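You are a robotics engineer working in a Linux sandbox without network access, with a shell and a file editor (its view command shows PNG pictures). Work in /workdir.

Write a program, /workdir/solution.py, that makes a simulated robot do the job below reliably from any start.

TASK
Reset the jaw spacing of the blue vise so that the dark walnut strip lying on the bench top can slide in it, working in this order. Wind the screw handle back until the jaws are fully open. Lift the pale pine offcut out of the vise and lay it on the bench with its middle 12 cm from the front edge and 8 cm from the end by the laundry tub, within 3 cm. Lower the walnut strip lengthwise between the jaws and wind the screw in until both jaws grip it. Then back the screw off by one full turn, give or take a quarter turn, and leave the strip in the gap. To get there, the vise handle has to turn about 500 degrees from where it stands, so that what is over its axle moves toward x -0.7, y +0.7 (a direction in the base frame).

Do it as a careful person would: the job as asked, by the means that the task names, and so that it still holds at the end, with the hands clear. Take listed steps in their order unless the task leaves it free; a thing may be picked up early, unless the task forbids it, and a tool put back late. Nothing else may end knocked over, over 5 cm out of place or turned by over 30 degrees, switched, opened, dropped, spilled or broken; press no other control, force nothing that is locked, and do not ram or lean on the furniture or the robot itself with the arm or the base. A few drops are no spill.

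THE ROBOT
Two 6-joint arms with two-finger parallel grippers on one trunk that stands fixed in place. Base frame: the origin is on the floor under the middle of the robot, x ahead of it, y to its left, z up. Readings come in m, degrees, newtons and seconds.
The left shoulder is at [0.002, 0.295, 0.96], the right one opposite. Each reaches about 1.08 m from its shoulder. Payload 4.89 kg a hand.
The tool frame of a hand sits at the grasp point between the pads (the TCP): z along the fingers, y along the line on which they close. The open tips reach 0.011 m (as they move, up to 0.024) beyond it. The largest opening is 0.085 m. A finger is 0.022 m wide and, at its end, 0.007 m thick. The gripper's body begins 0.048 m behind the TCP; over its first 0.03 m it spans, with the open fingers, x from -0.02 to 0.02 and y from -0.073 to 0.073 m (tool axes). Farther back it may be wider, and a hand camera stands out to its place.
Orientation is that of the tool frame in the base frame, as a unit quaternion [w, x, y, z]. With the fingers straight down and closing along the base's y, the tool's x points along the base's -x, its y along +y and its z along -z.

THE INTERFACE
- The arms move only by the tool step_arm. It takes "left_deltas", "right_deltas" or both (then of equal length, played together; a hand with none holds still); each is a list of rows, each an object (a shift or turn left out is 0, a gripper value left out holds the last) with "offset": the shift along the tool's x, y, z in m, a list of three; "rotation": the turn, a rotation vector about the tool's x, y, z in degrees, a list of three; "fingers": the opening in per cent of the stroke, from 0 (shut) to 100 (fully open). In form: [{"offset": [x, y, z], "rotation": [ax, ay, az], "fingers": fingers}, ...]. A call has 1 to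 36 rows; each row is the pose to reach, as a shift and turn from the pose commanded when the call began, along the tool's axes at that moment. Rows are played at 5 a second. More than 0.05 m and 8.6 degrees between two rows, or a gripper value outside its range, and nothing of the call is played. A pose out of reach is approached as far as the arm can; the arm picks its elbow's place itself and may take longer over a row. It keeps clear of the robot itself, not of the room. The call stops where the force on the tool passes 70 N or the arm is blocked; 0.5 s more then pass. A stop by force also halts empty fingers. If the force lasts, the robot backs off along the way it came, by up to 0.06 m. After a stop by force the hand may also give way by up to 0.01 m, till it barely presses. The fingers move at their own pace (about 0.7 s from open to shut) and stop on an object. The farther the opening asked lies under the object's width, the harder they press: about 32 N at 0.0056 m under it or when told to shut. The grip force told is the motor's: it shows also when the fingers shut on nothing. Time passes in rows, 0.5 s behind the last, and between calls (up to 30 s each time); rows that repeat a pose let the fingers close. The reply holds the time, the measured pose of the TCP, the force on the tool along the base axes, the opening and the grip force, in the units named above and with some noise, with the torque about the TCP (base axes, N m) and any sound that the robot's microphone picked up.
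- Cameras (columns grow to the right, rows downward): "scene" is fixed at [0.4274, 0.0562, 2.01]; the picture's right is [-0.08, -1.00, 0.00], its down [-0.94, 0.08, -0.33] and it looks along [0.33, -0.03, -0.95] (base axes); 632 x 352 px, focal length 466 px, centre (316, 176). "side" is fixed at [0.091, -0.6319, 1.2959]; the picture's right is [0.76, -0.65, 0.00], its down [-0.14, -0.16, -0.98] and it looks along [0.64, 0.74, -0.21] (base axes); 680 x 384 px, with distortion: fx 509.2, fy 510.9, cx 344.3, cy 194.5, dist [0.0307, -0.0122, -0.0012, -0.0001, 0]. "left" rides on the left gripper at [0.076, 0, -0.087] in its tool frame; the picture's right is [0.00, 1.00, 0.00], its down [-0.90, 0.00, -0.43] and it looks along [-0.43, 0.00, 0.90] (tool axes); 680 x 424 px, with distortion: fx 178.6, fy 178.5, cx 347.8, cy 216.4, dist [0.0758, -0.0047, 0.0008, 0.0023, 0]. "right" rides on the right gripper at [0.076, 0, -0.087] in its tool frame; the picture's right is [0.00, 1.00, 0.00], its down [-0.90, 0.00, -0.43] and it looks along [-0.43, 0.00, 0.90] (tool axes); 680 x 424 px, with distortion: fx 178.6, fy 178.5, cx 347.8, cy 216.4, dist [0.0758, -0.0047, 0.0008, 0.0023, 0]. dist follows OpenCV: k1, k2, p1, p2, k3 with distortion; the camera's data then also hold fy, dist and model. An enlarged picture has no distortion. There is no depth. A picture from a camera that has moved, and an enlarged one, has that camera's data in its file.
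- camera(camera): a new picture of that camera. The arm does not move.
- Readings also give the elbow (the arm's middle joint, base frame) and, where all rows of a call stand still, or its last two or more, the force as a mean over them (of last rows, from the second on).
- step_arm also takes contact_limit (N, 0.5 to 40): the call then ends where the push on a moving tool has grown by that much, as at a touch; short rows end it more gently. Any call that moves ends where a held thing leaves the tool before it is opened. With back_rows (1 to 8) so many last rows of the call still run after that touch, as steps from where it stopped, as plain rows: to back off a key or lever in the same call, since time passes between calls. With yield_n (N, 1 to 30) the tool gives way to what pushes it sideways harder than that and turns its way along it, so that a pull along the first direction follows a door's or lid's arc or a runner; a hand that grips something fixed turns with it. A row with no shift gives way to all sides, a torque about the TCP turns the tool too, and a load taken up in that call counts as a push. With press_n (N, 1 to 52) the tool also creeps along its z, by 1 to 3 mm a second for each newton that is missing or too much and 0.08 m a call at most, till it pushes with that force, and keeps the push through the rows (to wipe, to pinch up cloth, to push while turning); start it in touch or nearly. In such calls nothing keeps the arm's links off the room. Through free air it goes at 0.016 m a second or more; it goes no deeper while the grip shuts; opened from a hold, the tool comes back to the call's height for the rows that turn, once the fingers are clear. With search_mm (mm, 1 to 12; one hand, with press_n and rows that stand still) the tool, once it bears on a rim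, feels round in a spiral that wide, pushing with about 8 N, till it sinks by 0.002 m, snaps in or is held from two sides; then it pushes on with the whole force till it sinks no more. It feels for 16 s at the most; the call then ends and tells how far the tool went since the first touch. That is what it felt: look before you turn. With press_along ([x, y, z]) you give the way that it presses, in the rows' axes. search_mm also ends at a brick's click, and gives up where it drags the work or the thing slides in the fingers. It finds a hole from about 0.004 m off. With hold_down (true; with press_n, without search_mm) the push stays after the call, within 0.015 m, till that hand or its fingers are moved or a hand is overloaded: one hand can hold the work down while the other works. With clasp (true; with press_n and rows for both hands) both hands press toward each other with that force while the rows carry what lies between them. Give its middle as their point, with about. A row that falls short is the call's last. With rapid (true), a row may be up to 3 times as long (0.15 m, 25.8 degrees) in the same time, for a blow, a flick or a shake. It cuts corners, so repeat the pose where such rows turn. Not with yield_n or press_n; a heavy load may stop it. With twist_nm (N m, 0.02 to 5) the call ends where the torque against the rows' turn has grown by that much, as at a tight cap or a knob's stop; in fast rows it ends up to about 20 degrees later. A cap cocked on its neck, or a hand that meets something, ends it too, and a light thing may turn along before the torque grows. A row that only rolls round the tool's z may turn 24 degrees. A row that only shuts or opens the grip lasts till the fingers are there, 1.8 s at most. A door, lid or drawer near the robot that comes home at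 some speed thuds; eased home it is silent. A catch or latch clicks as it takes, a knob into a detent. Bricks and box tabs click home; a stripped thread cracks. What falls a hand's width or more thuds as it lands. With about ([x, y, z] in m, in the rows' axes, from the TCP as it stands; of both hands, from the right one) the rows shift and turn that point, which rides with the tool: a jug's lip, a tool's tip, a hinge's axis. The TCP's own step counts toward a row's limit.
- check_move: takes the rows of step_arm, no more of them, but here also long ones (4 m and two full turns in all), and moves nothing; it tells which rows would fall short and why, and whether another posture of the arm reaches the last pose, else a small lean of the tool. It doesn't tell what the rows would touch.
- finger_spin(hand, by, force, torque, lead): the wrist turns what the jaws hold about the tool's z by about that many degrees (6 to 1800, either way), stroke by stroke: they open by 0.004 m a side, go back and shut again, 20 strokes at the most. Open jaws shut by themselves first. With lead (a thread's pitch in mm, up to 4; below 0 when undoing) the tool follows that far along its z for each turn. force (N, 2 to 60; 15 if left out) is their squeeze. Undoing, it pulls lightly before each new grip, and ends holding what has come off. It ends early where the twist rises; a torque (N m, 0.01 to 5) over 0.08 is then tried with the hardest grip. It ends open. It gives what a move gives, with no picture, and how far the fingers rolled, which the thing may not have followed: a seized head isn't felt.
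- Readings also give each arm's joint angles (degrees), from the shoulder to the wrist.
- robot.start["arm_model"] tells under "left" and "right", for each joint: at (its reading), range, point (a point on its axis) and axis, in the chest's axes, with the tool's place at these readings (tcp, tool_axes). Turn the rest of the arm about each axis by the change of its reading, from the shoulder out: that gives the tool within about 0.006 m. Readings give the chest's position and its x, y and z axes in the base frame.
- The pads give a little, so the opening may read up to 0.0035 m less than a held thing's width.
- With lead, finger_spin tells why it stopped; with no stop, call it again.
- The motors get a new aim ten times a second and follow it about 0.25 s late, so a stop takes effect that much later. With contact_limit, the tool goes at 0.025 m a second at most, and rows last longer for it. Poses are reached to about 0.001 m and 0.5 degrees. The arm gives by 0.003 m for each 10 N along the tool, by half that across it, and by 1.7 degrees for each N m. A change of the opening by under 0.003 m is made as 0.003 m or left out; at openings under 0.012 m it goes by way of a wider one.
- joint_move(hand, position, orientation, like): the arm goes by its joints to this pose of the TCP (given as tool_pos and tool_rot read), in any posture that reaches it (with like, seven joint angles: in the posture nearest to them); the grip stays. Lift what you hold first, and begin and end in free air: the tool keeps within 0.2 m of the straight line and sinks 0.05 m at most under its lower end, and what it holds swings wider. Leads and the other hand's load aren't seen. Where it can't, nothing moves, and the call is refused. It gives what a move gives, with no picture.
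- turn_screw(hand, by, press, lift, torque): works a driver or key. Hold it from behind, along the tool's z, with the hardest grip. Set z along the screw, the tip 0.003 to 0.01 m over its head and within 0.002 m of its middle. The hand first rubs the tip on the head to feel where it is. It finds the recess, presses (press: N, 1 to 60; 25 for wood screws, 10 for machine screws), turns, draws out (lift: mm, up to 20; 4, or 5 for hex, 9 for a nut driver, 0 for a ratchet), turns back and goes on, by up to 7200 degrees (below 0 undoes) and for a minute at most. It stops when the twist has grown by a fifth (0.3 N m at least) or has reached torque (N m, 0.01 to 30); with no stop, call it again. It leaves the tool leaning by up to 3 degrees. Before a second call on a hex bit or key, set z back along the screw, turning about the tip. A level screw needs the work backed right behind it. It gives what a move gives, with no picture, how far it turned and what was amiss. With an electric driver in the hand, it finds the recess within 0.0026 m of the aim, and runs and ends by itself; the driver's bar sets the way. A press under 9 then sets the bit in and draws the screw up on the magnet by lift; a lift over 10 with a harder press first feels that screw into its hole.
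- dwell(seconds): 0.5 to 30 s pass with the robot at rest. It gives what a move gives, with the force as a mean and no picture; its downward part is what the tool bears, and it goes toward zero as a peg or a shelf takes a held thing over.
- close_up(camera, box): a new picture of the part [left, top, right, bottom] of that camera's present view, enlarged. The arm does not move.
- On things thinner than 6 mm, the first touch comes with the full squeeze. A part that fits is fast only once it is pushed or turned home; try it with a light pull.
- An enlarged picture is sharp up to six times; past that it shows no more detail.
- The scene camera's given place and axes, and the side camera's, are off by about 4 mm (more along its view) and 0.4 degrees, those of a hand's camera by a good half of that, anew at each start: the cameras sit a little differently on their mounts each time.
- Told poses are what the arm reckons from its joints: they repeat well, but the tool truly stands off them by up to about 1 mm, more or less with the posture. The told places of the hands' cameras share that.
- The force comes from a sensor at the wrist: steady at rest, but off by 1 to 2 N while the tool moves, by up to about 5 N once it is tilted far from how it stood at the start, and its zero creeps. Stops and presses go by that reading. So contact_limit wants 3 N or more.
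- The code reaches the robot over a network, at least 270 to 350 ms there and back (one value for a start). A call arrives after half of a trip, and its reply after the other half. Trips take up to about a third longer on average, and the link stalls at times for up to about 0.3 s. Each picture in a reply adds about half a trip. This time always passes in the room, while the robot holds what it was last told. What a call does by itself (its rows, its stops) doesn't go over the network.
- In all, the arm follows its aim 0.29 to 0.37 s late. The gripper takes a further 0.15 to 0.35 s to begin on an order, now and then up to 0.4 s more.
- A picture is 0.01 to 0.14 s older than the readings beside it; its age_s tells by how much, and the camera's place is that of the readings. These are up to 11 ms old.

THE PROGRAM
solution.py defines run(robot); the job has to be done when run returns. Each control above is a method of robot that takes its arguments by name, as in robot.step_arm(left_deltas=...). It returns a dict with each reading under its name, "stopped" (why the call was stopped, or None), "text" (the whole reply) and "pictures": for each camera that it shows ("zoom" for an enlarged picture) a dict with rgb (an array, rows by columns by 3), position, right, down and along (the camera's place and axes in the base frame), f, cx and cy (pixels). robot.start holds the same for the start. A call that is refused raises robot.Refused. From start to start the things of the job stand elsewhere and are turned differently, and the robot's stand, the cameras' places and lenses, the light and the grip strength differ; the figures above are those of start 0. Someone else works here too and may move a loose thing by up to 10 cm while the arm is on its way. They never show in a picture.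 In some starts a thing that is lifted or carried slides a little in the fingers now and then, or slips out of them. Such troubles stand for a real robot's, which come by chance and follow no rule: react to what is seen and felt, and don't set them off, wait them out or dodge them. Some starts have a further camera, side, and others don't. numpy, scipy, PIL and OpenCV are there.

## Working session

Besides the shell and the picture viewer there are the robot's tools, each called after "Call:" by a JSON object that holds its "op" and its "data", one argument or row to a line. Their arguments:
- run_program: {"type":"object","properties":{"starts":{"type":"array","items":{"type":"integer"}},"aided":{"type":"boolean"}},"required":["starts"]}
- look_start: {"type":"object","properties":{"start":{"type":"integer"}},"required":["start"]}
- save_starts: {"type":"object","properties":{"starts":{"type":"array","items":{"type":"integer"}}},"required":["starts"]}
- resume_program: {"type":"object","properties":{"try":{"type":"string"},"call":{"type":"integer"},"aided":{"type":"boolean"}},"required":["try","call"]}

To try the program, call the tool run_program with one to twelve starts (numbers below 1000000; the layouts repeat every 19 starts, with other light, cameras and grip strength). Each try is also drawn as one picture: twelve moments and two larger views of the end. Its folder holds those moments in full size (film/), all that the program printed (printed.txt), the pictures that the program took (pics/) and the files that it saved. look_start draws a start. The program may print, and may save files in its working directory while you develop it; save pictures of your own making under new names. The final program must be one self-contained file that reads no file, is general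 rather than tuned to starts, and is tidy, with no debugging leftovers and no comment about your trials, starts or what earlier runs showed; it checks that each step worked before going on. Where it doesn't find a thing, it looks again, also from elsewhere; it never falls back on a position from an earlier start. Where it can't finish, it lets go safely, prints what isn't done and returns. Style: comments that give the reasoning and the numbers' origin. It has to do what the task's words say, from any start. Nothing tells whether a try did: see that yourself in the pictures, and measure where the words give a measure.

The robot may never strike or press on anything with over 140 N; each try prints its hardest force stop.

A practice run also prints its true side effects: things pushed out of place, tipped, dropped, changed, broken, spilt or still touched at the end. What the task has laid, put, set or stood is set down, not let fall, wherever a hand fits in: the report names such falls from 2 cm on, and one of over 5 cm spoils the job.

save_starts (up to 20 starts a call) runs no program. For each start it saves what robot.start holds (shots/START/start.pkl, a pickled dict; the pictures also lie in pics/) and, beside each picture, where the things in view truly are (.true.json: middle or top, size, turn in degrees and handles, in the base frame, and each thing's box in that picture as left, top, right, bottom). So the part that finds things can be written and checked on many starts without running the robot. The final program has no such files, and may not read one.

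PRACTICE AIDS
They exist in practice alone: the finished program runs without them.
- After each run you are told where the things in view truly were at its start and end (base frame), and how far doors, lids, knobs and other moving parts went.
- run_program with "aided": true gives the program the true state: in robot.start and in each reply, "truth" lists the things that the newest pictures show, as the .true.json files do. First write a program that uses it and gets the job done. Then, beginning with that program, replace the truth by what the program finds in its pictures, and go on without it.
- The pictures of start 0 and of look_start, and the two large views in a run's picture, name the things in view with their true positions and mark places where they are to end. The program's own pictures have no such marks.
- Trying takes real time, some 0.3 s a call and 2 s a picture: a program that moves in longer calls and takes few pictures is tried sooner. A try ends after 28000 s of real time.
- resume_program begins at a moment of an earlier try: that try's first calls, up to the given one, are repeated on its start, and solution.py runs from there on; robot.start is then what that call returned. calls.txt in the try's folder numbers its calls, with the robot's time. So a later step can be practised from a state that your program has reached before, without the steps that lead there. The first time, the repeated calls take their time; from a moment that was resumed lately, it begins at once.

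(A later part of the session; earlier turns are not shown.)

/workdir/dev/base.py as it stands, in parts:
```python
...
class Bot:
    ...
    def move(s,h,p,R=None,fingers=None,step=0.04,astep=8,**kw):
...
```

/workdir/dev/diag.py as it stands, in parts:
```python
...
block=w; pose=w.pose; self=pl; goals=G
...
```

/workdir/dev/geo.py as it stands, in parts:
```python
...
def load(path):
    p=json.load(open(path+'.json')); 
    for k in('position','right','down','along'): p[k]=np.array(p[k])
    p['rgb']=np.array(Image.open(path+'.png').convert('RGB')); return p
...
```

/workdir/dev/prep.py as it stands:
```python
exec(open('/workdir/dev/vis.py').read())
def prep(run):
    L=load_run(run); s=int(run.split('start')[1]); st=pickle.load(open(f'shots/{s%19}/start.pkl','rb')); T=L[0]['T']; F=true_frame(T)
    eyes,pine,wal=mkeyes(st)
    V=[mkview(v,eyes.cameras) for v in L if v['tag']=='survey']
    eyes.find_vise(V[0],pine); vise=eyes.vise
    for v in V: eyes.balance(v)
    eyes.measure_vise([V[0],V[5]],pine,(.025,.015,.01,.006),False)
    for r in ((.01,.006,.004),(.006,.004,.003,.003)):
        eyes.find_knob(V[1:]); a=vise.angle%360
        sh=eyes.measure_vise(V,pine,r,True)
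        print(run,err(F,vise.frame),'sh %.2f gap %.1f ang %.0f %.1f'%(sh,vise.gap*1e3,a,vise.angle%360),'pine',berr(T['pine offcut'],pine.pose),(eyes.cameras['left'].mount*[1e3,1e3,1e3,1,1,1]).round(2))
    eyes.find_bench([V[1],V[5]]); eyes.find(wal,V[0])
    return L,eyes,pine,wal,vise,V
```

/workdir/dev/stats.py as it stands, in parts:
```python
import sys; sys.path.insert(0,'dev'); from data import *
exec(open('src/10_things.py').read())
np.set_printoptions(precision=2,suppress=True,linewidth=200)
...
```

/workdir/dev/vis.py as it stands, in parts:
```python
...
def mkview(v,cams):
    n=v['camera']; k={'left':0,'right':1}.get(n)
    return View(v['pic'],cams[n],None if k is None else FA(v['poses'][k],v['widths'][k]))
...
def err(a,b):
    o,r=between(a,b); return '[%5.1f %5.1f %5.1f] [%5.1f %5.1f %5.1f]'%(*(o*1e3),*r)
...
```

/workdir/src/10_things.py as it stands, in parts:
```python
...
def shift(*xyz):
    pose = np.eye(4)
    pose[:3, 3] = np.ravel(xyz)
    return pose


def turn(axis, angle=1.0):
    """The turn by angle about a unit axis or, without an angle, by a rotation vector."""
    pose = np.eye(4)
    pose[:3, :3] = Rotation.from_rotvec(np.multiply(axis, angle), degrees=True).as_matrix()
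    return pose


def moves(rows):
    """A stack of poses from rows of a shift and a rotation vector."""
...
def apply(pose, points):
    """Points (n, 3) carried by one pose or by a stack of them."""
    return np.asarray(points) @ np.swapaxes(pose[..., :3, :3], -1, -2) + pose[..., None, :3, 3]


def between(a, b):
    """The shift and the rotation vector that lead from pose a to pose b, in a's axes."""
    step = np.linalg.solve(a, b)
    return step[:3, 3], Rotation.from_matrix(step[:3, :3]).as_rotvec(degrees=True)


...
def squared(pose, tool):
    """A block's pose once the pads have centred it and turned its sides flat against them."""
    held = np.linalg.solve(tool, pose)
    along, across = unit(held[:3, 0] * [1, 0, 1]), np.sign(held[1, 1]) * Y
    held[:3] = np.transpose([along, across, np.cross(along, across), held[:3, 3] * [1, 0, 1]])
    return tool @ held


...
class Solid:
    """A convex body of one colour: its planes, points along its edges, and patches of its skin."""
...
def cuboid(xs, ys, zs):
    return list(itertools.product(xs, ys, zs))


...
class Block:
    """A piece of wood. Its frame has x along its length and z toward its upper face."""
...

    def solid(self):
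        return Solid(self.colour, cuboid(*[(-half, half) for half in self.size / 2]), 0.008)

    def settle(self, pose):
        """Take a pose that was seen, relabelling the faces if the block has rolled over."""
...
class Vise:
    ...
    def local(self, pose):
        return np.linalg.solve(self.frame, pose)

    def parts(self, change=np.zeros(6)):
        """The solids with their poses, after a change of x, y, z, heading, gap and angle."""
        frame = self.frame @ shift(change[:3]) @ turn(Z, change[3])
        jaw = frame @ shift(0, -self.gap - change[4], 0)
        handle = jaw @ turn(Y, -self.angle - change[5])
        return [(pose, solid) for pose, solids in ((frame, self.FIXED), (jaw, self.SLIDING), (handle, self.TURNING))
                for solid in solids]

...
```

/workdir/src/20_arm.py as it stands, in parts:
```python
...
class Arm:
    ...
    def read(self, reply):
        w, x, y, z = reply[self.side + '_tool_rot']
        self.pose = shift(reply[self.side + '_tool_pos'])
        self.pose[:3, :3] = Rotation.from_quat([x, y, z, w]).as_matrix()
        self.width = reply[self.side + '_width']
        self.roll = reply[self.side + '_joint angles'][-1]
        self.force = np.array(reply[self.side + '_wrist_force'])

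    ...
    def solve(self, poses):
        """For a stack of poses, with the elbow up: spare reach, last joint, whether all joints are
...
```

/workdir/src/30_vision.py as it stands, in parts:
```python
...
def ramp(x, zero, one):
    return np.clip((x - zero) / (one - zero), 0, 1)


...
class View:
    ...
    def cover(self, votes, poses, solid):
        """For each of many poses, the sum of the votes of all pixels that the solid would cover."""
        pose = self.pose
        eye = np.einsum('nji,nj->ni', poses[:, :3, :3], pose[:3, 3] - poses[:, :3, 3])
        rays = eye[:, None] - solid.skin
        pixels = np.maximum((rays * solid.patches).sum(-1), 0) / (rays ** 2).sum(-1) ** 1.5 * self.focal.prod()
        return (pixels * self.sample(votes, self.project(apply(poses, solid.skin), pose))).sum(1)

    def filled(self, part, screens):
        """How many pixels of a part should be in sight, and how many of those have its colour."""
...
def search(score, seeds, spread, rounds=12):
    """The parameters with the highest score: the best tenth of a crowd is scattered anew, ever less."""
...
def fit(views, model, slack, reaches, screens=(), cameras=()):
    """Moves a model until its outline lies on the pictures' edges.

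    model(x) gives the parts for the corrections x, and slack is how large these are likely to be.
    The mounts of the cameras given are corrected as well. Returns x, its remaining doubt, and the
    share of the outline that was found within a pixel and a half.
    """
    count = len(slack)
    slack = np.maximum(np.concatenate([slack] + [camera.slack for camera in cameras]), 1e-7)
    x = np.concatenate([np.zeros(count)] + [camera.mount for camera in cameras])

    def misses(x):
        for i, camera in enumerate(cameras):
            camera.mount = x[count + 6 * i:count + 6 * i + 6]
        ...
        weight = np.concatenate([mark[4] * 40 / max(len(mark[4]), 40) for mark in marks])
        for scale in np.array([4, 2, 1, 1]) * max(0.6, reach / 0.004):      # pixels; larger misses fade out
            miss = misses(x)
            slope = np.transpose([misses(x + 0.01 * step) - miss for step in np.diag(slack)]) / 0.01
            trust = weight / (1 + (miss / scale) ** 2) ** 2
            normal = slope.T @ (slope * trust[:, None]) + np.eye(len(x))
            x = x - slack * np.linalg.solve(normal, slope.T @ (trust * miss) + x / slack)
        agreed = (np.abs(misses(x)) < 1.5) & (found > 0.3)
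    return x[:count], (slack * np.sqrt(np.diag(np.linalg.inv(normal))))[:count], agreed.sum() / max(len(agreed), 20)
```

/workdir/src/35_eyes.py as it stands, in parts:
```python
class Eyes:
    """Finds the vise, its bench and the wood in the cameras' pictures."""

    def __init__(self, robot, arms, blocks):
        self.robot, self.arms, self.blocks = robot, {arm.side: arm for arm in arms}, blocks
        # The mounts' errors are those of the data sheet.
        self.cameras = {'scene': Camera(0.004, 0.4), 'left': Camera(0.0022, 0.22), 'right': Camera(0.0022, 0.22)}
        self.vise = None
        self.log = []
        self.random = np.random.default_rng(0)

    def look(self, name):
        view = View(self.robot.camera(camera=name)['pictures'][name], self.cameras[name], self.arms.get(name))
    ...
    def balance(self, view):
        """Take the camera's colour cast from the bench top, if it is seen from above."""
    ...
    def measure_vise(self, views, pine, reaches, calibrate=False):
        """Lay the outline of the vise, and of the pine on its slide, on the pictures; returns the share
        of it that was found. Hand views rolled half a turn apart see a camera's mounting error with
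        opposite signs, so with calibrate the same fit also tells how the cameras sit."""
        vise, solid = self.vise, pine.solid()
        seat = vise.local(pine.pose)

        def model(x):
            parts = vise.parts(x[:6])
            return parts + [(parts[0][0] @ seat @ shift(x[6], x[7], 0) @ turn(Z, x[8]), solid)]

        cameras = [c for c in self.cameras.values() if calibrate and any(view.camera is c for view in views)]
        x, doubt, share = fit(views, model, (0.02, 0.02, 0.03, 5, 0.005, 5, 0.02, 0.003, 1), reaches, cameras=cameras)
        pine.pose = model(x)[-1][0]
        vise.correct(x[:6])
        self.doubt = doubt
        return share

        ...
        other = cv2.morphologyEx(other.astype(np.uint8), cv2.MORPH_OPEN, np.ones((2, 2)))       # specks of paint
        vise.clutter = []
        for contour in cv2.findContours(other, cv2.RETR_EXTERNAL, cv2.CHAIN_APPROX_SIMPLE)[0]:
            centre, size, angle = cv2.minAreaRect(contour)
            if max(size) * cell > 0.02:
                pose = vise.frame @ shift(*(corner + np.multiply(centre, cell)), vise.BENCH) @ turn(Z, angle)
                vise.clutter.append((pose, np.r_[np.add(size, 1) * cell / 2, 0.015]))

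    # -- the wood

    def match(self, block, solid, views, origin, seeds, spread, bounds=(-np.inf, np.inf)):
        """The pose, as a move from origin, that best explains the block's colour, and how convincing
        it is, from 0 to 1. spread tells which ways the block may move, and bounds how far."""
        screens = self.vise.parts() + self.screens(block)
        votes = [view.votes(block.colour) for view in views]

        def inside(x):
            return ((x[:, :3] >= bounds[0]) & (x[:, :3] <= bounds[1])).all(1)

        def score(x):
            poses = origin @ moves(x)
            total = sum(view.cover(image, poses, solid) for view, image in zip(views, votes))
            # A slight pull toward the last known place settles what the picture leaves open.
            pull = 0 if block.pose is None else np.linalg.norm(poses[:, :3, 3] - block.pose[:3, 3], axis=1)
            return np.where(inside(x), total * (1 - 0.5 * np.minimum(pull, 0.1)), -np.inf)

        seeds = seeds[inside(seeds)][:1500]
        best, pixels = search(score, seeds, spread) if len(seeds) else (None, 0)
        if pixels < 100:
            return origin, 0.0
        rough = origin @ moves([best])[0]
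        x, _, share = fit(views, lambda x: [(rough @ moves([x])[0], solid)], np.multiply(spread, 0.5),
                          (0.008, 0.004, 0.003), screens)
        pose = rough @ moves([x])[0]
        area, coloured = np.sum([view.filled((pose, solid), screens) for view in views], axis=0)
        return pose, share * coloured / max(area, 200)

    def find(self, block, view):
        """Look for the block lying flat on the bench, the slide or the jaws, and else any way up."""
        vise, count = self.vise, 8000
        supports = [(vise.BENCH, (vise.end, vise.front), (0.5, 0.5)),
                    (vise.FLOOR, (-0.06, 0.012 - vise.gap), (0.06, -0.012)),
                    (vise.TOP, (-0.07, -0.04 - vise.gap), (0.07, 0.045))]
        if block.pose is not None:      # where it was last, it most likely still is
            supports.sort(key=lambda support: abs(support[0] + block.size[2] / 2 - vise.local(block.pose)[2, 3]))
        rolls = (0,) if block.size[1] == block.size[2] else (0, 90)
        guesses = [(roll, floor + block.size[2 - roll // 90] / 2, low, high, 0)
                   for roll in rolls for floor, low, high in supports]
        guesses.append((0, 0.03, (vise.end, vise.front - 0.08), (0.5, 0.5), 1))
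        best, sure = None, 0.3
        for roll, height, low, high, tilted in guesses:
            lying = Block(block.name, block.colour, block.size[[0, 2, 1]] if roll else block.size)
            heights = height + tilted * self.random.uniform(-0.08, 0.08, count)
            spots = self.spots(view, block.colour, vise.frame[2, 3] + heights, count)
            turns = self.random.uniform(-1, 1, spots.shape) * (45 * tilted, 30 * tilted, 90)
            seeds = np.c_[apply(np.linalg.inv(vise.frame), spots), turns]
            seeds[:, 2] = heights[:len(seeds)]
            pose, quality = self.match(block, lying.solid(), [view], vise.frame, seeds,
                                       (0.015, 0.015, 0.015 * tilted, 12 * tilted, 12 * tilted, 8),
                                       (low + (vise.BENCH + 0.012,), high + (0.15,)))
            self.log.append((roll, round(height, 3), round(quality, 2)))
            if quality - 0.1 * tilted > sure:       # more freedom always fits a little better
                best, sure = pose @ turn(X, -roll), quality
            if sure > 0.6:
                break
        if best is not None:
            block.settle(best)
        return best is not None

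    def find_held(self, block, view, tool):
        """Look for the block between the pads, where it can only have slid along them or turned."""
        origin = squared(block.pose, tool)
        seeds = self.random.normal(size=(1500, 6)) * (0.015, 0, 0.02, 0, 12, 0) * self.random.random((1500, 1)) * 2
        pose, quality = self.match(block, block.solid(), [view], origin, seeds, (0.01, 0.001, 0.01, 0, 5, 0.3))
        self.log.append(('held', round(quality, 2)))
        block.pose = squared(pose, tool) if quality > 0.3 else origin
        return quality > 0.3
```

```bash
cd /workdir; python - <<'E'
s=open('src/35_eyes.py').read()
i=s.index('    # -- the wood')
s=s[:i]+'''    # -- the wood

    def lay_on(self, view, block, solid, place, slack, reaches):
        """Lay a block's outline on a picture; place(x) is its pose after a small move x. Returns that
        pose and how convincing it is, from 0 to 1: by the outline found and by the colour within."""
        screens = self.vise.parts() + self.screens(block)
        x, share = fit([view], lambda x: [(place(moves([x])[0]), solid)], slack, reaches, screens)
        pose = place(moves([x])[0])
        area, coloured = view.filled((pose, solid), screens)
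        return pose, share * coloured / max(area, 200)

    def match(self, view, block, solid, seeds, spread, low, high):
        """The pose, in the span from low to high in the vise's frame, that best explains the block's
        colour, and how convincing it is. spread tells which ways the block may move."""
        frame, votes = self.vise.frame, view.votes(block.colour)

        def inside(x):
            # Close to the lens a few patches of skin would outvote everything else.
            off = np.linalg.norm(apply(frame, x[:, :3]) - view.pose[:3, 3], axis=1) > 0.12
            return off & ((x[:, :3] >= low) & (x[:, :3] <= high)).all(1)

        def score(x):
            poses = frame @ moves(x)
            # A slight pull toward the last known place settles what the picture leaves open.
            pull = 0 if block.pose is None else np.linalg.norm(poses[:, :3, 3] - block.pose[:3, 3], axis=1)
            return np.where(inside(x), view.cover(votes, poses, solid) * (1 - 0.5 * np.minimum(pull, 0.1)), -np.inf)

        seeds = seeds[inside(seeds)][:1500]
        best, pixels = search(score, seeds, spread) if len(seeds) else (None, 0)
        if pixels < 100:
            return None, 0.0
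        rough = frame @ moves([best])[0]
        return self.lay_on(view, block, solid, lambda move: rough @ move, np.multiply(spread, 0.5), (0.008, 0.004, 0.003))

    def find(self, block, view, askew=False):
        """Look for the block lying flat on the bench, the slide or the jaws; with askew, any way up."""
        vise, count = self.vise, 8000
        supports = [(vise.BENCH, (vise.end, vise.front), (0.5, 0.5)),
                    (vise.FLOOR, (-0.06, 0.012 - vise.gap), (0.06, -0.012)),
                    (vise.TOP, (-0.07, -0.04 - vise.gap), (0.07, 0.045))]
        if block.pose is not None:      # where it was last, it most likely still is
            supports.sort(key=lambda support: abs(support[0] + block.size[2] / 2 - vise.local(block.pose)[2, 3]))
        rolls = (0,) if block.size[1] == block.size[2] else (0, 90)
        guesses = [(roll, floor + block.size[2 - roll // 90] / 2, low, high, 0)
                   for roll in rolls for floor, low, high in supports]
        guesses += [(0, 0.03, (vise.end, vise.front - 0.08), (0.5, 0.5), 1)] * askew
        best, sure = None, self.CONVINCING
        for roll, height, low, high, free in guesses:
            lying = Block(block.name, block.colour, block.size[[0, 2, 1]] if roll else block.size)
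            heights = height + free * self.random.uniform(-0.08, 0.08, count)
            spots = self.spots(view, block.colour, vise.frame[2, 3] + heights, count)
            turns = self.random.uniform(-1, 1, spots.shape) * (45 * free, 30 * free, 90)
            seeds = np.c_[apply(np.linalg.inv(vise.frame), spots), turns]
            seeds[:, 2] = heights[:len(seeds)]
            pose, quality = self.match(view, block, lying.solid(), seeds,
                                       (0.015, 0.015, 0.015 * free, 12 * free, 12 * free, 8),
                                       low + (vise.BENCH + 0.012,), high + (0.15,))
            self.log.append((roll, round(height, 3), round(quality, 2)))
            if quality - 0.1 * free > sure:     # more freedom always fits a little better
                best, sure = pose @ turn(X, -roll), quality
            if sure > 0.7:
                break
        if best is not None:
            block.settle(best)
        return best is not None

    def find_held(self, block, view, tool, held):
        """The block's pose in the tool frame, which was held; None if it can't be made out.
        Between the pads it can only have slid along them or turned about them."""
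        solid, tries = block.solid(), []
        for (x, z), pitch in itertools.product(((0, 0), (0.014, 0), (-0.014, 0), (0, 0.012)), (0, -9, 9, -20, 20)):
            start = tool @ shift(x, 0, z) @ turn(Y, pitch)
            pose, quality = self.lay_on(view, block, solid, lambda move: start @ move @ held,
                                        (0.008, 0.001, 0.006, 0, 5, 0.3), (0.008, 0.004, 0.002))
            offset, spin = between(tool @ held, pose)
            # Of poses that look alike, the one nearest to the last is the likeliest.
            tries.append((quality - 2 * np.linalg.norm(offset) - 0.001 * np.linalg.norm(spin), quality, pose))
        _, quality, pose = max(tries, key=lambda item: item[0])
        self.log.append(('held', round(quality, 2)))
        return np.linalg.solve(tool, squared(pose, tool)) if quality > self.CONVINCING else None
'''
s=s.replace('''pictures."""

    def __init__(self, robot, arms, blocks):''','''pictures."""
    CONVINCING = 0.5        # of a block's outline and colour; chance likenesses stay under it

    def __init__(self, robot, arms, blocks):''')
s=s.replace('x, doubt, share = fit','x, share = fit').replace('        self.doubt = doubt\n','')
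open('src/35_eyes.py','w').write(s)
s=open('src/30_vision.py').read()
s=s.replace('''Returns x, its remaining doubt, and the
    share of the outline that was found within a pixel and a half.''','''Returns x and the share of the outline
    that was found within a pixel and a half.''')
s=s.replace("return x[:count], (slack * np.sqrt(np.diag(np.linalg.inv(normal))))[:count], agreed","return x[:count], agreed")
open('src/30_vision.py','w').write(s)
E
cat > dev/t10.py <<'E'
exec(open('/workdir/dev/prep.py').read())
rng=np.random.default_rng(1)
for run in sys.argv[1:]:
    L,eyes,pine,wal,vise,V=prep(run)
    pine.pose=wal.pose=None
    for v in L:
        if v['camera']!='left' or v['widths'][0]>.045: continue
        w=mkview(v,eyes.cameras); eyes.balance(w)
        for b,n in((pine,'pine offcut'),(wal,'walnut offcut')):
            x=v['T'].get(n)
            if x and abs(np.linalg.solve(v['poses'][0],shift(x['centre']))[1,3])<.003 and v['widths'][0]>.03:
                p=shift(x['centre'])@turn(Z,x['yaw'])
                if np.linalg.solve(p,v['poses'][0])[0,3]>0: p=p@turn(Z,180)
                p=p@turn(Y,x['tilt'])
                tool=v['poses'][0]; held=np.linalg.solve(tool,squared(p,tool))
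                for k in range(4):
                    d=rng.uniform(-1,1,6)*(.018,0,.008,0,22,0)*(k>0); eyes.log=[]; t=time.time()
                    h=eyes.find_held(b,w,tool,moves([d])[0]@held)
                    print(os.path.basename(v['file']),n[:4],(d*[1e3,0,1e3,0,1,0])[::2].round(),h is not None and err(held,h),json.dumps(eyes.log),'%.1f'%(time.time()-t))
E
python dev/t10.py runs/015_start{1,2,4}; python - <<'E'
import json,glob
S=set()
for s in range(57):
    for f in glob.glob(f'/workdir/shots/{s}/pics/*scene.true.json'):
        d=json.load(open(f)); d=d if isinstance(d,list) else d.get('things',d)
        for x in d:
            if x['name']=='vise handle': S.add(x['now'])
print(S)
E
```

```text
runs/015_start1 [  1.4  -0.2  -1.6] [  0.0  -0.0   0.1] sh 0.69 gap 40.8 ang 220 220.0 pine [  1.5  -1.5  -1.6] [  0.0  -0.0  -0.2] [-0.05  0.02  1.41  0.   -0.    0.05]
runs/015_start1 [  1.5  -0.1  -1.6] [  0.0  -0.0   0.1] sh 0.69 gap 40.8 ang 220 220.0 pine [  1.5  -1.5  -1.6] [  0.0  -0.0  -0.2] [-0.01  0.02  1.31  0.   -0.01  0.03]
077_left.png pine [ 0. -0. -0.] [  2.0  -0.0  -1.3] [ -0.0   0.5   0.0] [["held", 0.99]] 0.4
077_left.png pine [12.  1. 11.] [  0.9  -0.0  -1.2] [ -0.0  -0.4   0.0] [["held", 0.95]] 0.4
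077_left.png pine [ -6.  -3. -16.] [  2.1  -0.0  -1.3] [ -0.0   0.6   0.0] [["held", 0.99]] 0.4
077_left.png pine [-11.   4.  -1.] [  0.9  -0.0  -1.1] [ -0.0  -0.6  -0.0] [["held", 0.97]] 0.4
081_left.png pine [ 0.  0. -0.] [-12.9  -0.0  -2.1] [ -0.0  -1.1  -0.0] [["held", 0.98]] 0.4
081_left.png pine [1. 2. 5.] [  2.3  -0.0  -2.0] [ -0.0  -0.1  -0.0] [["held", 0.94]] 0.4
081_left.png pine [-17.  -1.   6.] [-28.5  -0.0  -2.5] [  0.0  -1.4  -0.0] [["held", 0.97]] 0.4
081_left.png pine [3. 5. 0.] [  1.8  -0.0  -2.0] [ -0.0  -0.4  -0.0] [["held", 0.92]] 0.4
083_left.png pine [-0.  0. -0.] [  0.9  -0.0  -1.3] [  0.0  -0.1   0.0] [["held", 0.96]] 0.4
083_left.png pine [-11.   6.  17.] [-23.1  -0.0  -1.5] [ -0.0  -0.6  -0.0] [["held", 0.99]] 0.4
083_left.png pine [-8.  2. 15.] [  0.7  -0.0  -1.4] [ -0.0  -0.3  -0.0] [["held", 0.96]] 0.4
083_left.png pine [-10.   5. -15.] [-15.6  -0.0  -1.4] [ -0.0  -0.3  -0.0] [["held", 0.96]] 0.4
104_left.png waln [0. 0. 0.] [  3.7   0.0  -1.8] [ -0.0  -0.5   0.0] [["held", 0.93]] 0.4
104_left.png waln [12.  3. 12.] [  3.7  -0.0  -1.8] [  0.0  -0.6  -0.0] [["held", 0.93]] 0.4
104_left.png waln [12.  5. -5.] [  3.7  -0.0  -1.8] [ -0.0  -0.5  -0.0] [["held", 0.93]] 0.4
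104_left.png waln [  7.  -2. -10.] [  3.6  -0.0  -1.8] [  0.0  -0.6  -0.0] [["held", 0.93]] 0.4
106_left.png waln [-0. -0.  0.] [  4.1   0.0  -1.8] [  0.0  -0.6  -0.0] [["held", 0.83]] 0.4
106_left.png waln [13.  5.  2.] [  4.4   0.0  -1.2] [  0.0  -1.2  -0.0] [["held", 0.83]] 0.4
106_left.png waln [ 18.  -4. -11.] [  3.4   0.0  -1.5] [  0.0  -0.4  -0.0] [["held", 0.82]] 0.4
106_left.png waln [ 7. -2.  7.] [  3.6   0.0  -1.6] [  0.0  -0.5   0.0] [["held", 0.82]] 0.4
109_left.png waln [ 0.  0. -0.] [  5.2  -0.0   0.3] [  0.0  -2.6  -0.0] [["held", 0.76]] 0.4
109_left.png waln [-14.  -3.  -8.] [  1.3  -0.0   0.3] [  0.0  -0.3   0.0] [["held", 0.78]] 0.4
109_left.png waln [17.  5.  4.] [  2.9   0.0  -0.5] [  0.0  -0.7   0.0] [["held", 0.83]] 0.4
109_left.png waln [  7.  -7. -13.] [  1.6  -0.0   0.1] [  0.0  -0.4  -0.0] [["held", 0.78]] 0.4
runs/015_start2 [  0.1  -1.4  -1.3] [  0.0  -0.0  -0.0] sh 0.73 gap 40.7 ang 219 219.9 pine [  0.3  -2.5  -1.3] [  0.0  -0.0  -0.2] [ 0.76 -0.36  5.41  0.04  0.12 -0.03]
runs/015_start2 [ -0.0  -1.2  -1.5] [  0.0  -0.0  -0.0] sh 0.75 gap 41.0 ang 220 220.0 pine [  0.2  -2.5  -1.5] [  0.0  -0.0  -0.2] [ 0.83 -0.21  5.17  0.03  0.1  -0.02]
076_left.png pine [ 0. -0.  0.] [ -0.6  -0.0  -0.9] [ -0.0  -0.5   0.0] [["held", 0.97]] 0.4
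076_left.png pine [ 17.  -3. -17.] [  1.0  -0.0  -1.1] [ -0.0   0.8  -0.0] [["held", 0.97]] 0.4
076_left.png pine [-11.  -4.  -5.] [-12.9  -0.0  -1.1] [ -0.0  -0.6   0.0] [["held", 0.96]] 0.4
076_left.png pine [ 5.  0. -5.] [ -0.9  -0.0  -0.9] [ -0.0  -0.7  -0.0] [["held", 0.98]] 0.4
080_left.png pine [-0.  0.  0.] [-12.3   0.0  -0.1] [  0.0  -0.8  -0.0] [["held", 1.0]] 0.3
080_left.png pine [-4. -8. 21.] [ -4.2   0.0   0.0] [  0.0  -0.3  -0.0] [["held", 0.99]] 0.3
080_left.png pine [  9.  -5. -21.] [ -8.8  -0.0   0.0] [  0.0   1.8  -0.0] [["held", 1.0]] 0.3
080_left.png pine [18.  6. 13.] [  1.2  -0.0  -0.0] [ -0.0  -0.0  -0.0] [["held", 0.91]] 0.3
082_left.png pine [-0. -0. -0.] [-12.2   0.0  -0.2] [  0.0  -0.6  -0.0] [["held", 0.99]] 0.3
082_left.png pine [-13.   1.  13.] [-13.4   0.0   0.0] [ -0.0  -0.0  -0.0] [["held", 0.98]] 0.3
082_left.png pine [13.  2. 12.] [ -0.5  -0.0   0.5] [ -0.0  -1.8  -0.0] [["held", 0.96]] 0.3
082_left.png pine [-15.   1.   1.] [ -7.9  -0.0  -0.1] [  0.0  -0.7  -0.0] [["held", 1.0]] 0.3
104_left.png waln [-0.  0. -0.] [  2.9  -0.0  -0.6] [ -0.0   0.2   0.0] [["held", 0.86]] 0.3
104_left.png waln [-12.  -6. -10.] [  4.1  -0.0   0.4] [ -0.0  -1.3  -0.0] [["held", 0.86]] 0.3
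104_left.png waln [-16.  -5.  -2.] [  2.8   0.0  -0.8] [ -0.0   0.5   0.0] [["held", 0.83]] 0.3
104_left.png waln [16.  3. 19.] [  3.4  -0.0  -0.3] [ -0.0  -0.3   0.0] [["held", 0.84]] 0.3
106_left.png waln [-0. -0. -0.] [  2.9   0.0  -0.3] [ -0.0  -0.1   0.0] [["held", 0.85]] 0.3
106_left.png waln [-8.  4.  5.] [  2.3   0.0  -1.3] [ -0.0   1.1   0.0] [["held", 0.85]] 0.3
106_left.png waln [ -3.  -5. -21.] [  2.9   0.0  -0.3] [ -0.0   0.0  -0.0] [["held", 0.85]] 0.3
106_left.png waln [-10.  -1.  -8.] [  3.7   0.0   0.1] [ -0.0  -0.8   0.0] [["held", 0.85]] 0.3
109_left.png waln [ 0. -0.  0.] [  1.1  -0.0  -2.1] [  0.0   1.9   0.0] [["held", 0.88]] 0.3
109_left.png waln [-13.  -3.  -4.] [  5.0  -0.0   3.8] [  0.0  -5.0   0.0] [["held", 0.83]] 0.3
109_left.png waln [15. -6. -1.] [  1.1  -0.0   0.3] [ -0.0   0.3   0.0] [["held", 0.87]] 0.3
109_left.png waln [ 5. -7. 13.] [  1.8  -0.0   1.5] [  0.0  -1.0   0.0] [["held", 0.86]] 0.3
runs/015_start4 [  0.6   0.0  -1.2] [  0.0  -0.0   0.1] sh 0.73 gap 40.9 ang 220 220.3 pine [  1.2  -1.3  -1.2] [  0.0  -0.0  -0.1] [ 0.77  0.64  1.07 -0.    0.06  0.1 ]
runs/015_start4 [  0.6   0.1  -1.3] [  0.0  -0.0   0.1] sh 0.73 gap 41.0 ang 220 220.2 pine [  1.0  -1.3  -1.3] [  0.0  -0.0  -0.1] [ 0.8   0.63  0.83 -0.    0.06  0.07]
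079_left.png pine [ 0. -0. -0.] [  0.6   0.0  -0.3] [  0.0  -1.1   0.0] [["held", 0.95]] 0.4
079_left.png pine [  5.  -2. -19.] [ -0.9   0.0  -0.9] [  0.0  -1.9   0.0] [["held", 0.97]] 0.4
079_left.png pine [-8.  1. -3.] [ -3.3  -0.0  -0.9] [  0.0  -3.6  -0.0] [["held", 0.97]] 0.3
079_left.png pine [17.  5. -5.] [ -1.2  -0.0  -1.2] [  0.0  -2.0   0.0] [["held", 0.97]] 0.4
083_left.png pine [ 0. -0.  0.] [-13.2  -0.0  -0.2] [  0.0   0.2   0.0] [["held", 0.98]] 0.4
083_left.png pine [-16.  -5.  21.] [-14.7  -0.0  -0.2] [ -0.0   0.4   0.0] [["held", 0.97]] 0.4
083_left.png pine [ -5.   2. -19.] [-13.9  -0.0  -0.3] [  0.0  -0.0   0.0] [["held", 0.98]] 0.4
083_left.png pine [ -8.   5. -10.] [-17.9  -0.0  -0.2] [ -0.0   0.4   0.0] [["held", 0.99]] 0.4
085_left.png pine [ 0.  0. -0.] [  2.3   0.0  -0.3] [ -0.0   0.3   0.0] [["held", 0.96]] 0.4
085_left.png pine [-11.  -0.  -1.] [-22.7  -0.0  -0.3] [ -0.0   0.0   0.0] [["held", 1.0]] 0.4
085_left.png pine [-10.  -4.   1.] [-23.7  -0.0  -0.3] [ -0.0  -0.2   0.0] [["held", 0.99]] 0.4
085_left.png pine [-12.  -2.  -0.] [-23.8  -0.0  -0.4] [ -0.0  -1.0   0.0] [["held", 0.99]] 0.4
114_left.png waln [0. 0. 0.] [  0.4   0.0   0.3] [  0.0  -0.4  -0.0] [["held", 0.98]] 0.4
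114_left.png waln [-12.  -1.  -5.] [  0.9   0.0   0.2] [  0.0  -0.5   0.0] [["held", 0.98]] 0.4
114_left.png waln [-11.   1. -17.] [  1.1   0.0  -6.1] [  0.0   3.4   0.0] [["held", 0.84]] 0.4
114_left.png waln [ 7. -2. 14.] [  0.7   0.0  -4.8] [  0.0   2.7   0.0] [["held", 0.89]] 0.4
117_left.png waln [-0. -0. -0.] [  3.3   0.0 -17.9] [  0.0  10.3  -0.0] [["held", 0.94]] 0.4
117_left.png waln [-1. -2. -4.] [  2.2   0.0 -24.8] [ -0.0  14.5  -0.0] [["held", 0.93]] 0.4
117_left.png waln [11. -4. 20.] [ -0.4  -0.0 -33.8] [ -0.0  20.1   0.0] [["held", 0.89]] 0.4
117_left.png waln [ 5.  3. -8.] [  3.2   0.0 -16.5] [  0.0   9.5  -0.0] [["held", 0.94]] 0.4
119_left.png waln [-0.  0.  0.] [  3.7  -0.0 -20.6] [ -0.0  10.3   0.0] [["held", 1.0]] 0.4
119_left.png waln [-15.   8.  16.] [  1.6  -0.0 -31.2] [  0.0  16.7   0.0] [["held", 1.0]] 0.4
119_left.png waln [ 7. -1. -8.] [  3.6  -0.0 -17.7] [  0.0   8.7  -0.0] [["held", 0.99]] 0.4
119_left.png waln [ -9.   1. -10.] [  3.8   0.0 -18.0] [ -0.0   8.8   0.0] [["held", 0.99]] 0.3
{499.8}
```

```bash
cd /workdir; python - <<'E'
s=open('src/35_eyes.py').read()
i=s.index('        solid, tries = block.solid(), []')
s=s[:i]+'''        solid, tries = block.solid(0.002), []
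        for (x, z), pitch in itertools.product(((0, 0), (0.014, 0), (-0.014, 0), (0, 0.012)), (0, -9, 9, -20, 20)):
            start = tool @ shift(x, 0, z) @ turn(Y, pitch)
            tries.append(self.lay_on(view, block, solid, lambda move: start @ move @ held,
                                     (0.008, 0.001, 0.006, 0, 5, 0.3), (0.008, 0.004, 0.002)))
        poses, quality = map(np.array, zip(*tries))
        # An end that hides behind the hand spoils no outline, so the colour covered has to decide;
        # of poses that look alike, the one nearest to the last is the likeliest.
        covered = view.cover(view.votes(block.colour), poses, solid) * (quality > self.CONVINCING)
        moved = np.linalg.norm(poses[:, :3, 3] - (tool @ held)[:3, 3], axis=1)
        best = np.argmax(covered * (1 - 0.5 * moved))
        self.log.append(('held', round(quality[best], 2)))
        return np.linalg.solve(tool, squared(poses[best], tool)) if covered[best] > 0 else None
'''
open('src/35_eyes.py','w').write(s)
s=open('src/10_things.py').read()
s=s.replace('''    def solid(self):
        return Solid(self.colour, cuboid(*[(-half, half) for half in self.size / 2]), 0.008)''','''    def solid(self, grain=0.008):
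        return Solid(self.colour, cuboid(*[(-half, half) for half in self.size / 2]), grain)''')
open('src/10_things.py','w').write(s)
E
python dev/t10.py runs/015_start{1,2,4}
```

```text
runs/015_start1 [  1.4  -0.2  -1.6] [  0.0  -0.0   0.1] sh 0.69 gap 40.8 ang 220 220.0 pine [  1.5  -1.5  -1.6] [  0.0  -0.0  -0.2] [-0.05  0.02  1.41  0.   -0.    0.05]
runs/015_start1 [  1.5  -0.1  -1.6] [  0.0  -0.0   0.1] sh 0.69 gap 40.8 ang 220 220.0 pine [  1.5  -1.5  -1.6] [  0.0  -0.0  -0.2] [-0.01  0.02  1.31  0.   -0.01  0.03]
077_left.png pine [ 0. -0. -0.] [  1.7  -0.0  -1.2] [ -0.0   0.2   0.0] [["held", 0.96]] 0.9
077_left.png pine [12.  1. 11.] [  1.4  -0.0  -1.2] [  0.0  -0.1  -0.0] [["held", 0.95]] 0.9
077_left.png pine [ -6.  -3. -16.] [  1.7  -0.0  -1.2] [ -0.0   0.2  -0.0] [["held", 0.95]] 0.9
077_left.png pine [-11.   4.  -1.] [  1.8  -0.0  -1.2] [ -0.0   0.2  -0.0] [["held", 0.97]] 0.9
081_left.png pine [ 0.  0. -0.] [ -5.2  -0.0  -2.0] [  0.0  -0.6  -0.0] [["held", 0.87]] 0.9
081_left.png pine [1. 2. 5.] [  2.3  -0.0  -1.9] [  0.0  -0.3  -0.0] [["held", 0.92]] 0.8
081_left.png pine [-17.  -1.   6.] [-16.3   0.0  -2.2] [  0.0  -1.3  -0.0] [["held", 0.93]] 0.8
081_left.png pine [3. 5. 0.] [  2.5   0.0  -2.0] [ -0.0   0.1  -0.0] [["held", 0.92]] 0.8
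083_left.png pine [-0.  0. -0.] [  1.5   0.0  -1.4] [ -0.0   0.6   0.0] [["held", 0.92]] 0.8
083_left.png pine [-11.   6.  17.] [  1.0   0.0  -1.4] [ -0.0   0.0   0.0] [["held", 0.96]] 0.8
083_left.png pine [-8.  2. 15.] [  1.2  -0.0  -1.3] [ -0.0   0.2  -0.0] [["held", 0.91]] 0.8
083_left.png pine [-10.   5. -15.] [  1.4  -0.0  -1.4] [ -0.0   0.5   0.0] [["held", 0.94]] 0.8
104_left.png waln [0. 0. 0.] [  3.7   0.0  -1.8] [ -0.0  -0.5   0.0] [["held", 0.94]] 0.7
104_left.png waln [12.  3. 12.] [  3.7  -0.0  -1.8] [  0.0  -0.6  -0.0] [["held", 0.94]] 0.7
104_left.png waln [12.  5. -5.] [  3.0  -0.0  -2.7] [ -0.0   0.5  -0.0] [["held", 0.74]] 0.7
104_left.png waln [  7.  -2. -10.] [  3.6  -0.0  -1.8] [  0.0  -0.6  -0.0] [["held", 0.94]] 0.7
106_left.png waln [-0. -0.  0.] [  4.1   0.0  -1.8] [  0.0  -0.6  -0.0] [["held", 0.84]] 0.7
106_left.png waln [13.  5.  2.] [  4.4   0.0  -1.2] [  0.0  -1.2  -0.0] [["held", 0.83]] 0.7
106_left.png waln [ 18.  -4. -11.] [  3.9  -0.0  -1.8] [  0.0  -0.5  -0.0] [["held", 0.83]] 0.7
106_left.png waln [ 7. -2.  7.] [  3.6   0.0  -1.6] [  0.0  -0.5  -0.0] [["held", 0.8]] 0.7
109_left.png waln [ 0.  0. -0.] [  1.4   0.0   0.2] [  0.0  -0.4   0.0] [["held", 0.76]] 0.7
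109_left.png waln [-14.  -3.  -8.] [  1.3  -0.0   0.3] [  0.0  -0.3   0.0] [["held", 0.78]] 0.7
109_left.png waln [17.  5.  4.] [  2.9   0.0  -0.5] [  0.0  -0.7   0.0] [["held", 0.85]] 0.7
109_left.png waln [  7.  -7. -13.] [  1.6  -0.0   0.1] [  0.0  -0.4  -0.0] [["held", 0.78]] 0.7
runs/015_start2 [  0.1  -1.4  -1.3] [  0.0  -0.0  -0.0] sh 0.73 gap 40.7 ang 219 219.9 pine [  0.3  -2.5  -1.3] [  0.0  -0.0  -0.2] [ 0.76 -0.36  5.41  0.04  0.12 -0.03]
runs/015_start2 [ -0.0  -1.2  -1.5] [  0.0  -0.0  -0.0] sh 0.75 gap 41.0 ang 220 220.0 pine [  0.2  -2.5  -1.5] [  0.0  -0.0  -0.2] [ 0.83 -0.21  5.17  0.03  0.1  -0.02]
076_left.png pine [ 0. -0.  0.] [ -0.1   0.0  -1.0] [ -0.0  -0.1  -0.0] [["held", 0.94]] 0.8
076_left.png pine [ 17.  -3. -17.] [  1.0  -0.0  -1.1] [ -0.0   0.8  -0.0] [["held", 0.96]] 0.8
076_left.png pine [-11.  -4.  -5.] [-12.9  -0.0  -1.1] [ -0.0  -0.6   0.0] [["held", 0.95]] 0.8
076_left.png pine [ 5.  0. -5.] [ -2.6  -0.0  -1.9] [  0.0  -1.2   0.0] [["held", 0.87]] 0.8
080_left.png pine [-0.  0.  0.] [  1.9   0.0  -0.0] [  0.0   0.5  -0.0] [["held", 0.92]] 0.8
080_left.png pine [-4. -8. 21.] [ -4.2   0.0   0.0] [  0.0  -0.3  -0.0] [["held", 0.99]] 0.8
080_left.png pine [  9.  -5. -21.] [-10.6   0.0   0.0] [ -0.0   0.1  -0.0] [["held", 0.99]] 0.8
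080_left.png pine [18.  6. 13.] [  1.2  -0.0  -0.0] [ -0.0  -0.0  -0.0] [["held", 0.92]] 0.8
082_left.png pine [-0. -0. -0.] [  2.6  -0.0  -0.1] [  0.0   0.4  -0.0] [["held", 0.81]] 0.8
082_left.png pine [-13.   1.  13.] [-13.6   0.0   0.0] [  0.0   0.2  -0.0] [["held", 0.97]] 0.8
082_left.png pine [13.  2. 12.] [ -0.5  -0.0   0.5] [ -0.0  -1.8  -0.0] [["held", 0.95]] 0.8
082_left.png pine [-15.   1.   1.] [-14.5  -0.0  -0.0] [  0.0   0.1  -0.0] [["held", 0.97]] 0.8
104_left.png waln [-0.  0. -0.] [  3.8   0.0  -0.0] [ -0.0  -0.8   0.0] [["held", 0.84]] 0.7
104_left.png waln [-12.  -6. -10.] [  8.9  -0.0   2.3] [ -0.0  -3.3   0.0] [["held", 0.51]] 0.7
104_left.png waln [-16.  -5.  -2.] [  2.8   0.0  -0.8] [ -0.0   0.5   0.0] [["held", 0.83]] 0.6
104_left.png waln [16.  3. 19.] [  3.4  -0.0  -0.3] [ -0.0  -0.3   0.0] [["held", 0.83]] 0.7
106_left.png waln [-0. -0. -0.] [  3.0   0.0  -0.6] [ -0.0   0.1   0.0] [["held", 0.8]] 0.7
106_left.png waln [-8.  4.  5.] [  3.3   0.0  -0.3] [ -0.0  -0.3   0.0] [["held", 0.82]] 0.7
106_left.png waln [ -3.  -5. -21.] [  3.0  -0.0   0.1] [ -0.0  -0.4  -0.0] [["held", 0.86]] 0.7
106_left.png waln [-10.  -1.  -8.] [  2.9   0.0  -0.0] [ -0.0  -0.3  -0.0] [["held", 0.86]] 0.7
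109_left.png waln [ 0. -0.  0.] [  1.2  -0.0  -1.0] [ -0.0   1.1  -0.0] [["held", 0.5]] 0.7
109_left.png waln [-13.  -3.  -4.] [-11.6  -0.0  35.4] [  0.0 -22.2   0.0] [["held", 0.65]] 0.7
109_left.png waln [15. -6. -1.] [  1.9  -0.0  -0.2] [ -0.0   0.1   0.0] [["held", 0.87]] 0.7
109_left.png waln [ 5. -7. 13.] [  1.8  -0.0   1.5] [  0.0  -1.0   0.0] [["held", 0.87]] 0.7
runs/015_start4 [  0.6   0.0  -1.2] [  0.0  -0.0   0.1] sh 0.73 gap 40.9 ang 220 220.3 pine [  1.2  -1.3  -1.2] [  0.0  -0.0  -0.1] [ 0.77  0.64  1.07 -0.    0.06  0.1 ]
runs/015_start4 [  0.6   0.1  -1.3] [  0.0  -0.0   0.1] sh 0.73 gap 41.0 ang 220 220.2 pine [  1.0  -1.3  -1.3] [  0.0  -0.0  -0.1] [ 0.8   0.63  0.83 -0.    0.06  0.07]
079_left.png pine [ 0. -0. -0.] [  0.6   0.0  -0.3] [  0.0  -1.1   0.0] [["held", 0.95]] 0.9
079_left.png pine [  5.  -2. -19.] [ -0.9   0.0  -0.9] [  0.0  -1.9   0.0] [["held", 0.97]] 0.9
079_left.png pine [-8.  1. -3.] [ -0.3   0.0  -1.0] [ -0.0  -1.3   0.0] [["held", 0.93]] 0.8
079_left.png pine [17.  5. -5.] [ -1.6   0.0  -0.6] [  0.0  -2.6   0.0] [["held", 0.95]] 0.9
083_left.png pine [ 0. -0.  0.] [  1.8  -0.0  -0.3] [ -0.0   0.1  -0.0] [["held", 0.92]] 0.9
083_left.png pine [-16.  -5.  21.] [ -5.8  -0.0   1.6] [ -0.0  -4.1  -0.0] [["held", 0.65]] 0.8
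083_left.png pine [ -5.   2. -19.] [  2.9   0.0  -0.3] [ -0.0   1.0   0.0] [["held", 0.92]] 0.9
083_left.png pine [ -8.   5. -10.] [  1.9  -0.0  -0.3] [ -0.0   0.2   0.0] [["held", 0.92]] 0.9
085_left.png pine [ 0.  0. -0.] [  2.0  -0.0  -0.3] [ -0.0   0.0   0.0] [["held", 0.94]] 0.9
085_left.png pine [-11.  -0.  -1.] [-10.6  -0.0  -0.2] [ -0.0   0.6   0.0] [["held", 0.95]] 0.8
085_left.png pine [-10.  -4.   1.] [-10.9  -0.0  -0.2] [ -0.0   0.8   0.0] [["held", 0.95]] 0.8
085_left.png pine [-12.  -2.  -0.] [-11.5  -0.0  -0.2] [ -0.0   0.1   0.0] [["held", 0.98]] 0.8
114_left.png waln [0. 0. 0.] [  1.0   0.0   0.2] [  0.0  -0.5  -0.0] [["held", 0.92]] 0.7
114_left.png waln [-12.  -1.  -5.] [  0.9   0.0   0.2] [  0.0  -0.5   0.0] [["held", 0.96]] 0.7
114_left.png waln [-11.   1. -17.] [  1.1   0.0  -6.1] [  0.0   3.4   0.0] [["held", 0.83]] 0.7
114_left.png waln [ 7. -2. 14.] [  0.7   0.0  -4.8] [  0.0   2.7   0.0] [["held", 0.87]] 0.7
117_left.png waln [-0. -0. -0.] [  1.3   0.0   1.0] [  0.0  -0.4  -0.0] [["held", 0.78]] 0.7
117_left.png waln [-1. -2. -4.] [  1.7   0.0   1.8] [  0.0  -1.0  -0.0] [["held", 0.7]] 0.7
117_left.png waln [11. -4. 20.] [  1.4   0.0   0.7] [  0.0  -0.2   0.0] [["held", 0.81]] 0.7
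117_left.png waln [ 5.  3. -8.] [  1.7   0.0  -1.7] [ -0.0   1.2   0.0] [["held", 0.79]] 0.7
119_left.png waln [-0.  0.  0.] [  1.1  -0.0  -0.3] [  0.0  -1.0  -0.0] [["held", 0.84]] 0.7
119_left.png waln [-15.   8.  16.] [  0.7  -0.0   2.8] [  0.0  -3.0   0.0] [["held", 0.65]] 0.7
119_left.png waln [ 7. -1. -8.] [  1.0   0.0  -0.0] [  0.0  -1.2   0.0] [["held", 0.84]] 0.7
119_left.png waln [ -9.   1. -10.] [  1.1   0.0  -0.2] [ -0.0  -1.1   0.0] [["held", 0.84]] 0.7
```

```bash
cd /workdir; python - <<'E'
s=open('src/35_eyes.py').read()
assert "* (quality > self.CONVINCING)" in s
s=s.replace("* (quality > self.CONVINCING)","* ramp(quality, self.CONVINCING, 0.75)")
open('src/35_eyes.py','w').write(s)
E
python dev/t10.py runs/015_start{1,2,4} | awk '{print}' | python -c "
import sys,re
for l in sys.stdin:
    m=re.findall(r'\[([-\d\. ]+)\]',l)
    if l.startswith('runs'): continue
    if 'False' in l: print(l.rstrip()); continue
    a=list(map(float,m[1].split()));b=list(map(float,m[2].split()))
    if abs(a[0])>5 or abs(a[2])>4 or abs(b[1])>2.5: print(l.rstrip())
"
```

```text
081_left.png pine [ 0.  0. -0.] [ -5.2  -0.0  -2.0] [  0.0  -0.6  -0.0] [["held", 0.87]] 0.8
081_left.png pine [-17.  -1.   6.] [-16.3   0.0  -2.2] [  0.0  -1.3  -0.0] [["held", 0.93]] 0.8
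076_left.png pine [-11.  -4.  -5.] [-12.9  -0.0  -1.1] [ -0.0  -0.6   0.0] [["held", 0.95]] 0.9
080_left.png pine [  9.  -5. -21.] [-10.6   0.0   0.0] [ -0.0   0.1  -0.0] [["held", 0.99]] 0.9
082_left.png pine [-13.   1.  13.] [-13.6   0.0   0.0] [  0.0   0.2  -0.0] [["held", 0.97]] 0.8
082_left.png pine [-15.   1.   1.] [-14.5  -0.0  -0.0] [  0.0   0.1  -0.0] [["held", 0.97]] 0.8
109_left.png waln [ 0. -0.  0.] [  1.8  -0.0   4.4] [ -0.0  -3.1   0.0] [["held", 0.83]] 0.7
079_left.png pine [17.  5. -5.] [ -1.6   0.0  -0.6] [  0.0  -2.6   0.0] [["held", 0.95]] 0.8
085_left.png pine [-11.  -0.  -1.] [-10.6  -0.0  -0.2] [ -0.0   0.6   0.0] [["held", 0.95]] 0.8
085_left.png pine [-10.  -4.   1.] [-10.9  -0.0  -0.2] [ -0.0   0.8   0.0] [["held", 0.95]] 0.9
085_left.png pine [-12.  -2.  -0.] [-11.5  -0.0  -0.2] [ -0.0   0.1   0.0] [["held", 0.98]] 0.8
114_left.png waln [-11.   1. -17.] [  1.1   0.0  -6.1] [  0.0   3.4   0.0] [["held", 0.83]] 0.7
114_left.png waln [ 7. -2. 14.] [  0.7   0.0  -4.8] [  0.0   2.7   0.0] [["held", 0.87]] 0.7
117_left.png waln [-1. -2. -4.] [  1.6   0.0  -4.7] [ -0.0   3.1   0.0] [["held", 0.76]] 0.7
119_left.png waln [-15.   8.  16.] [  2.0   0.0 -12.7] [  0.0   6.2   0.0] [["held", 0.88]] 0.7
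```

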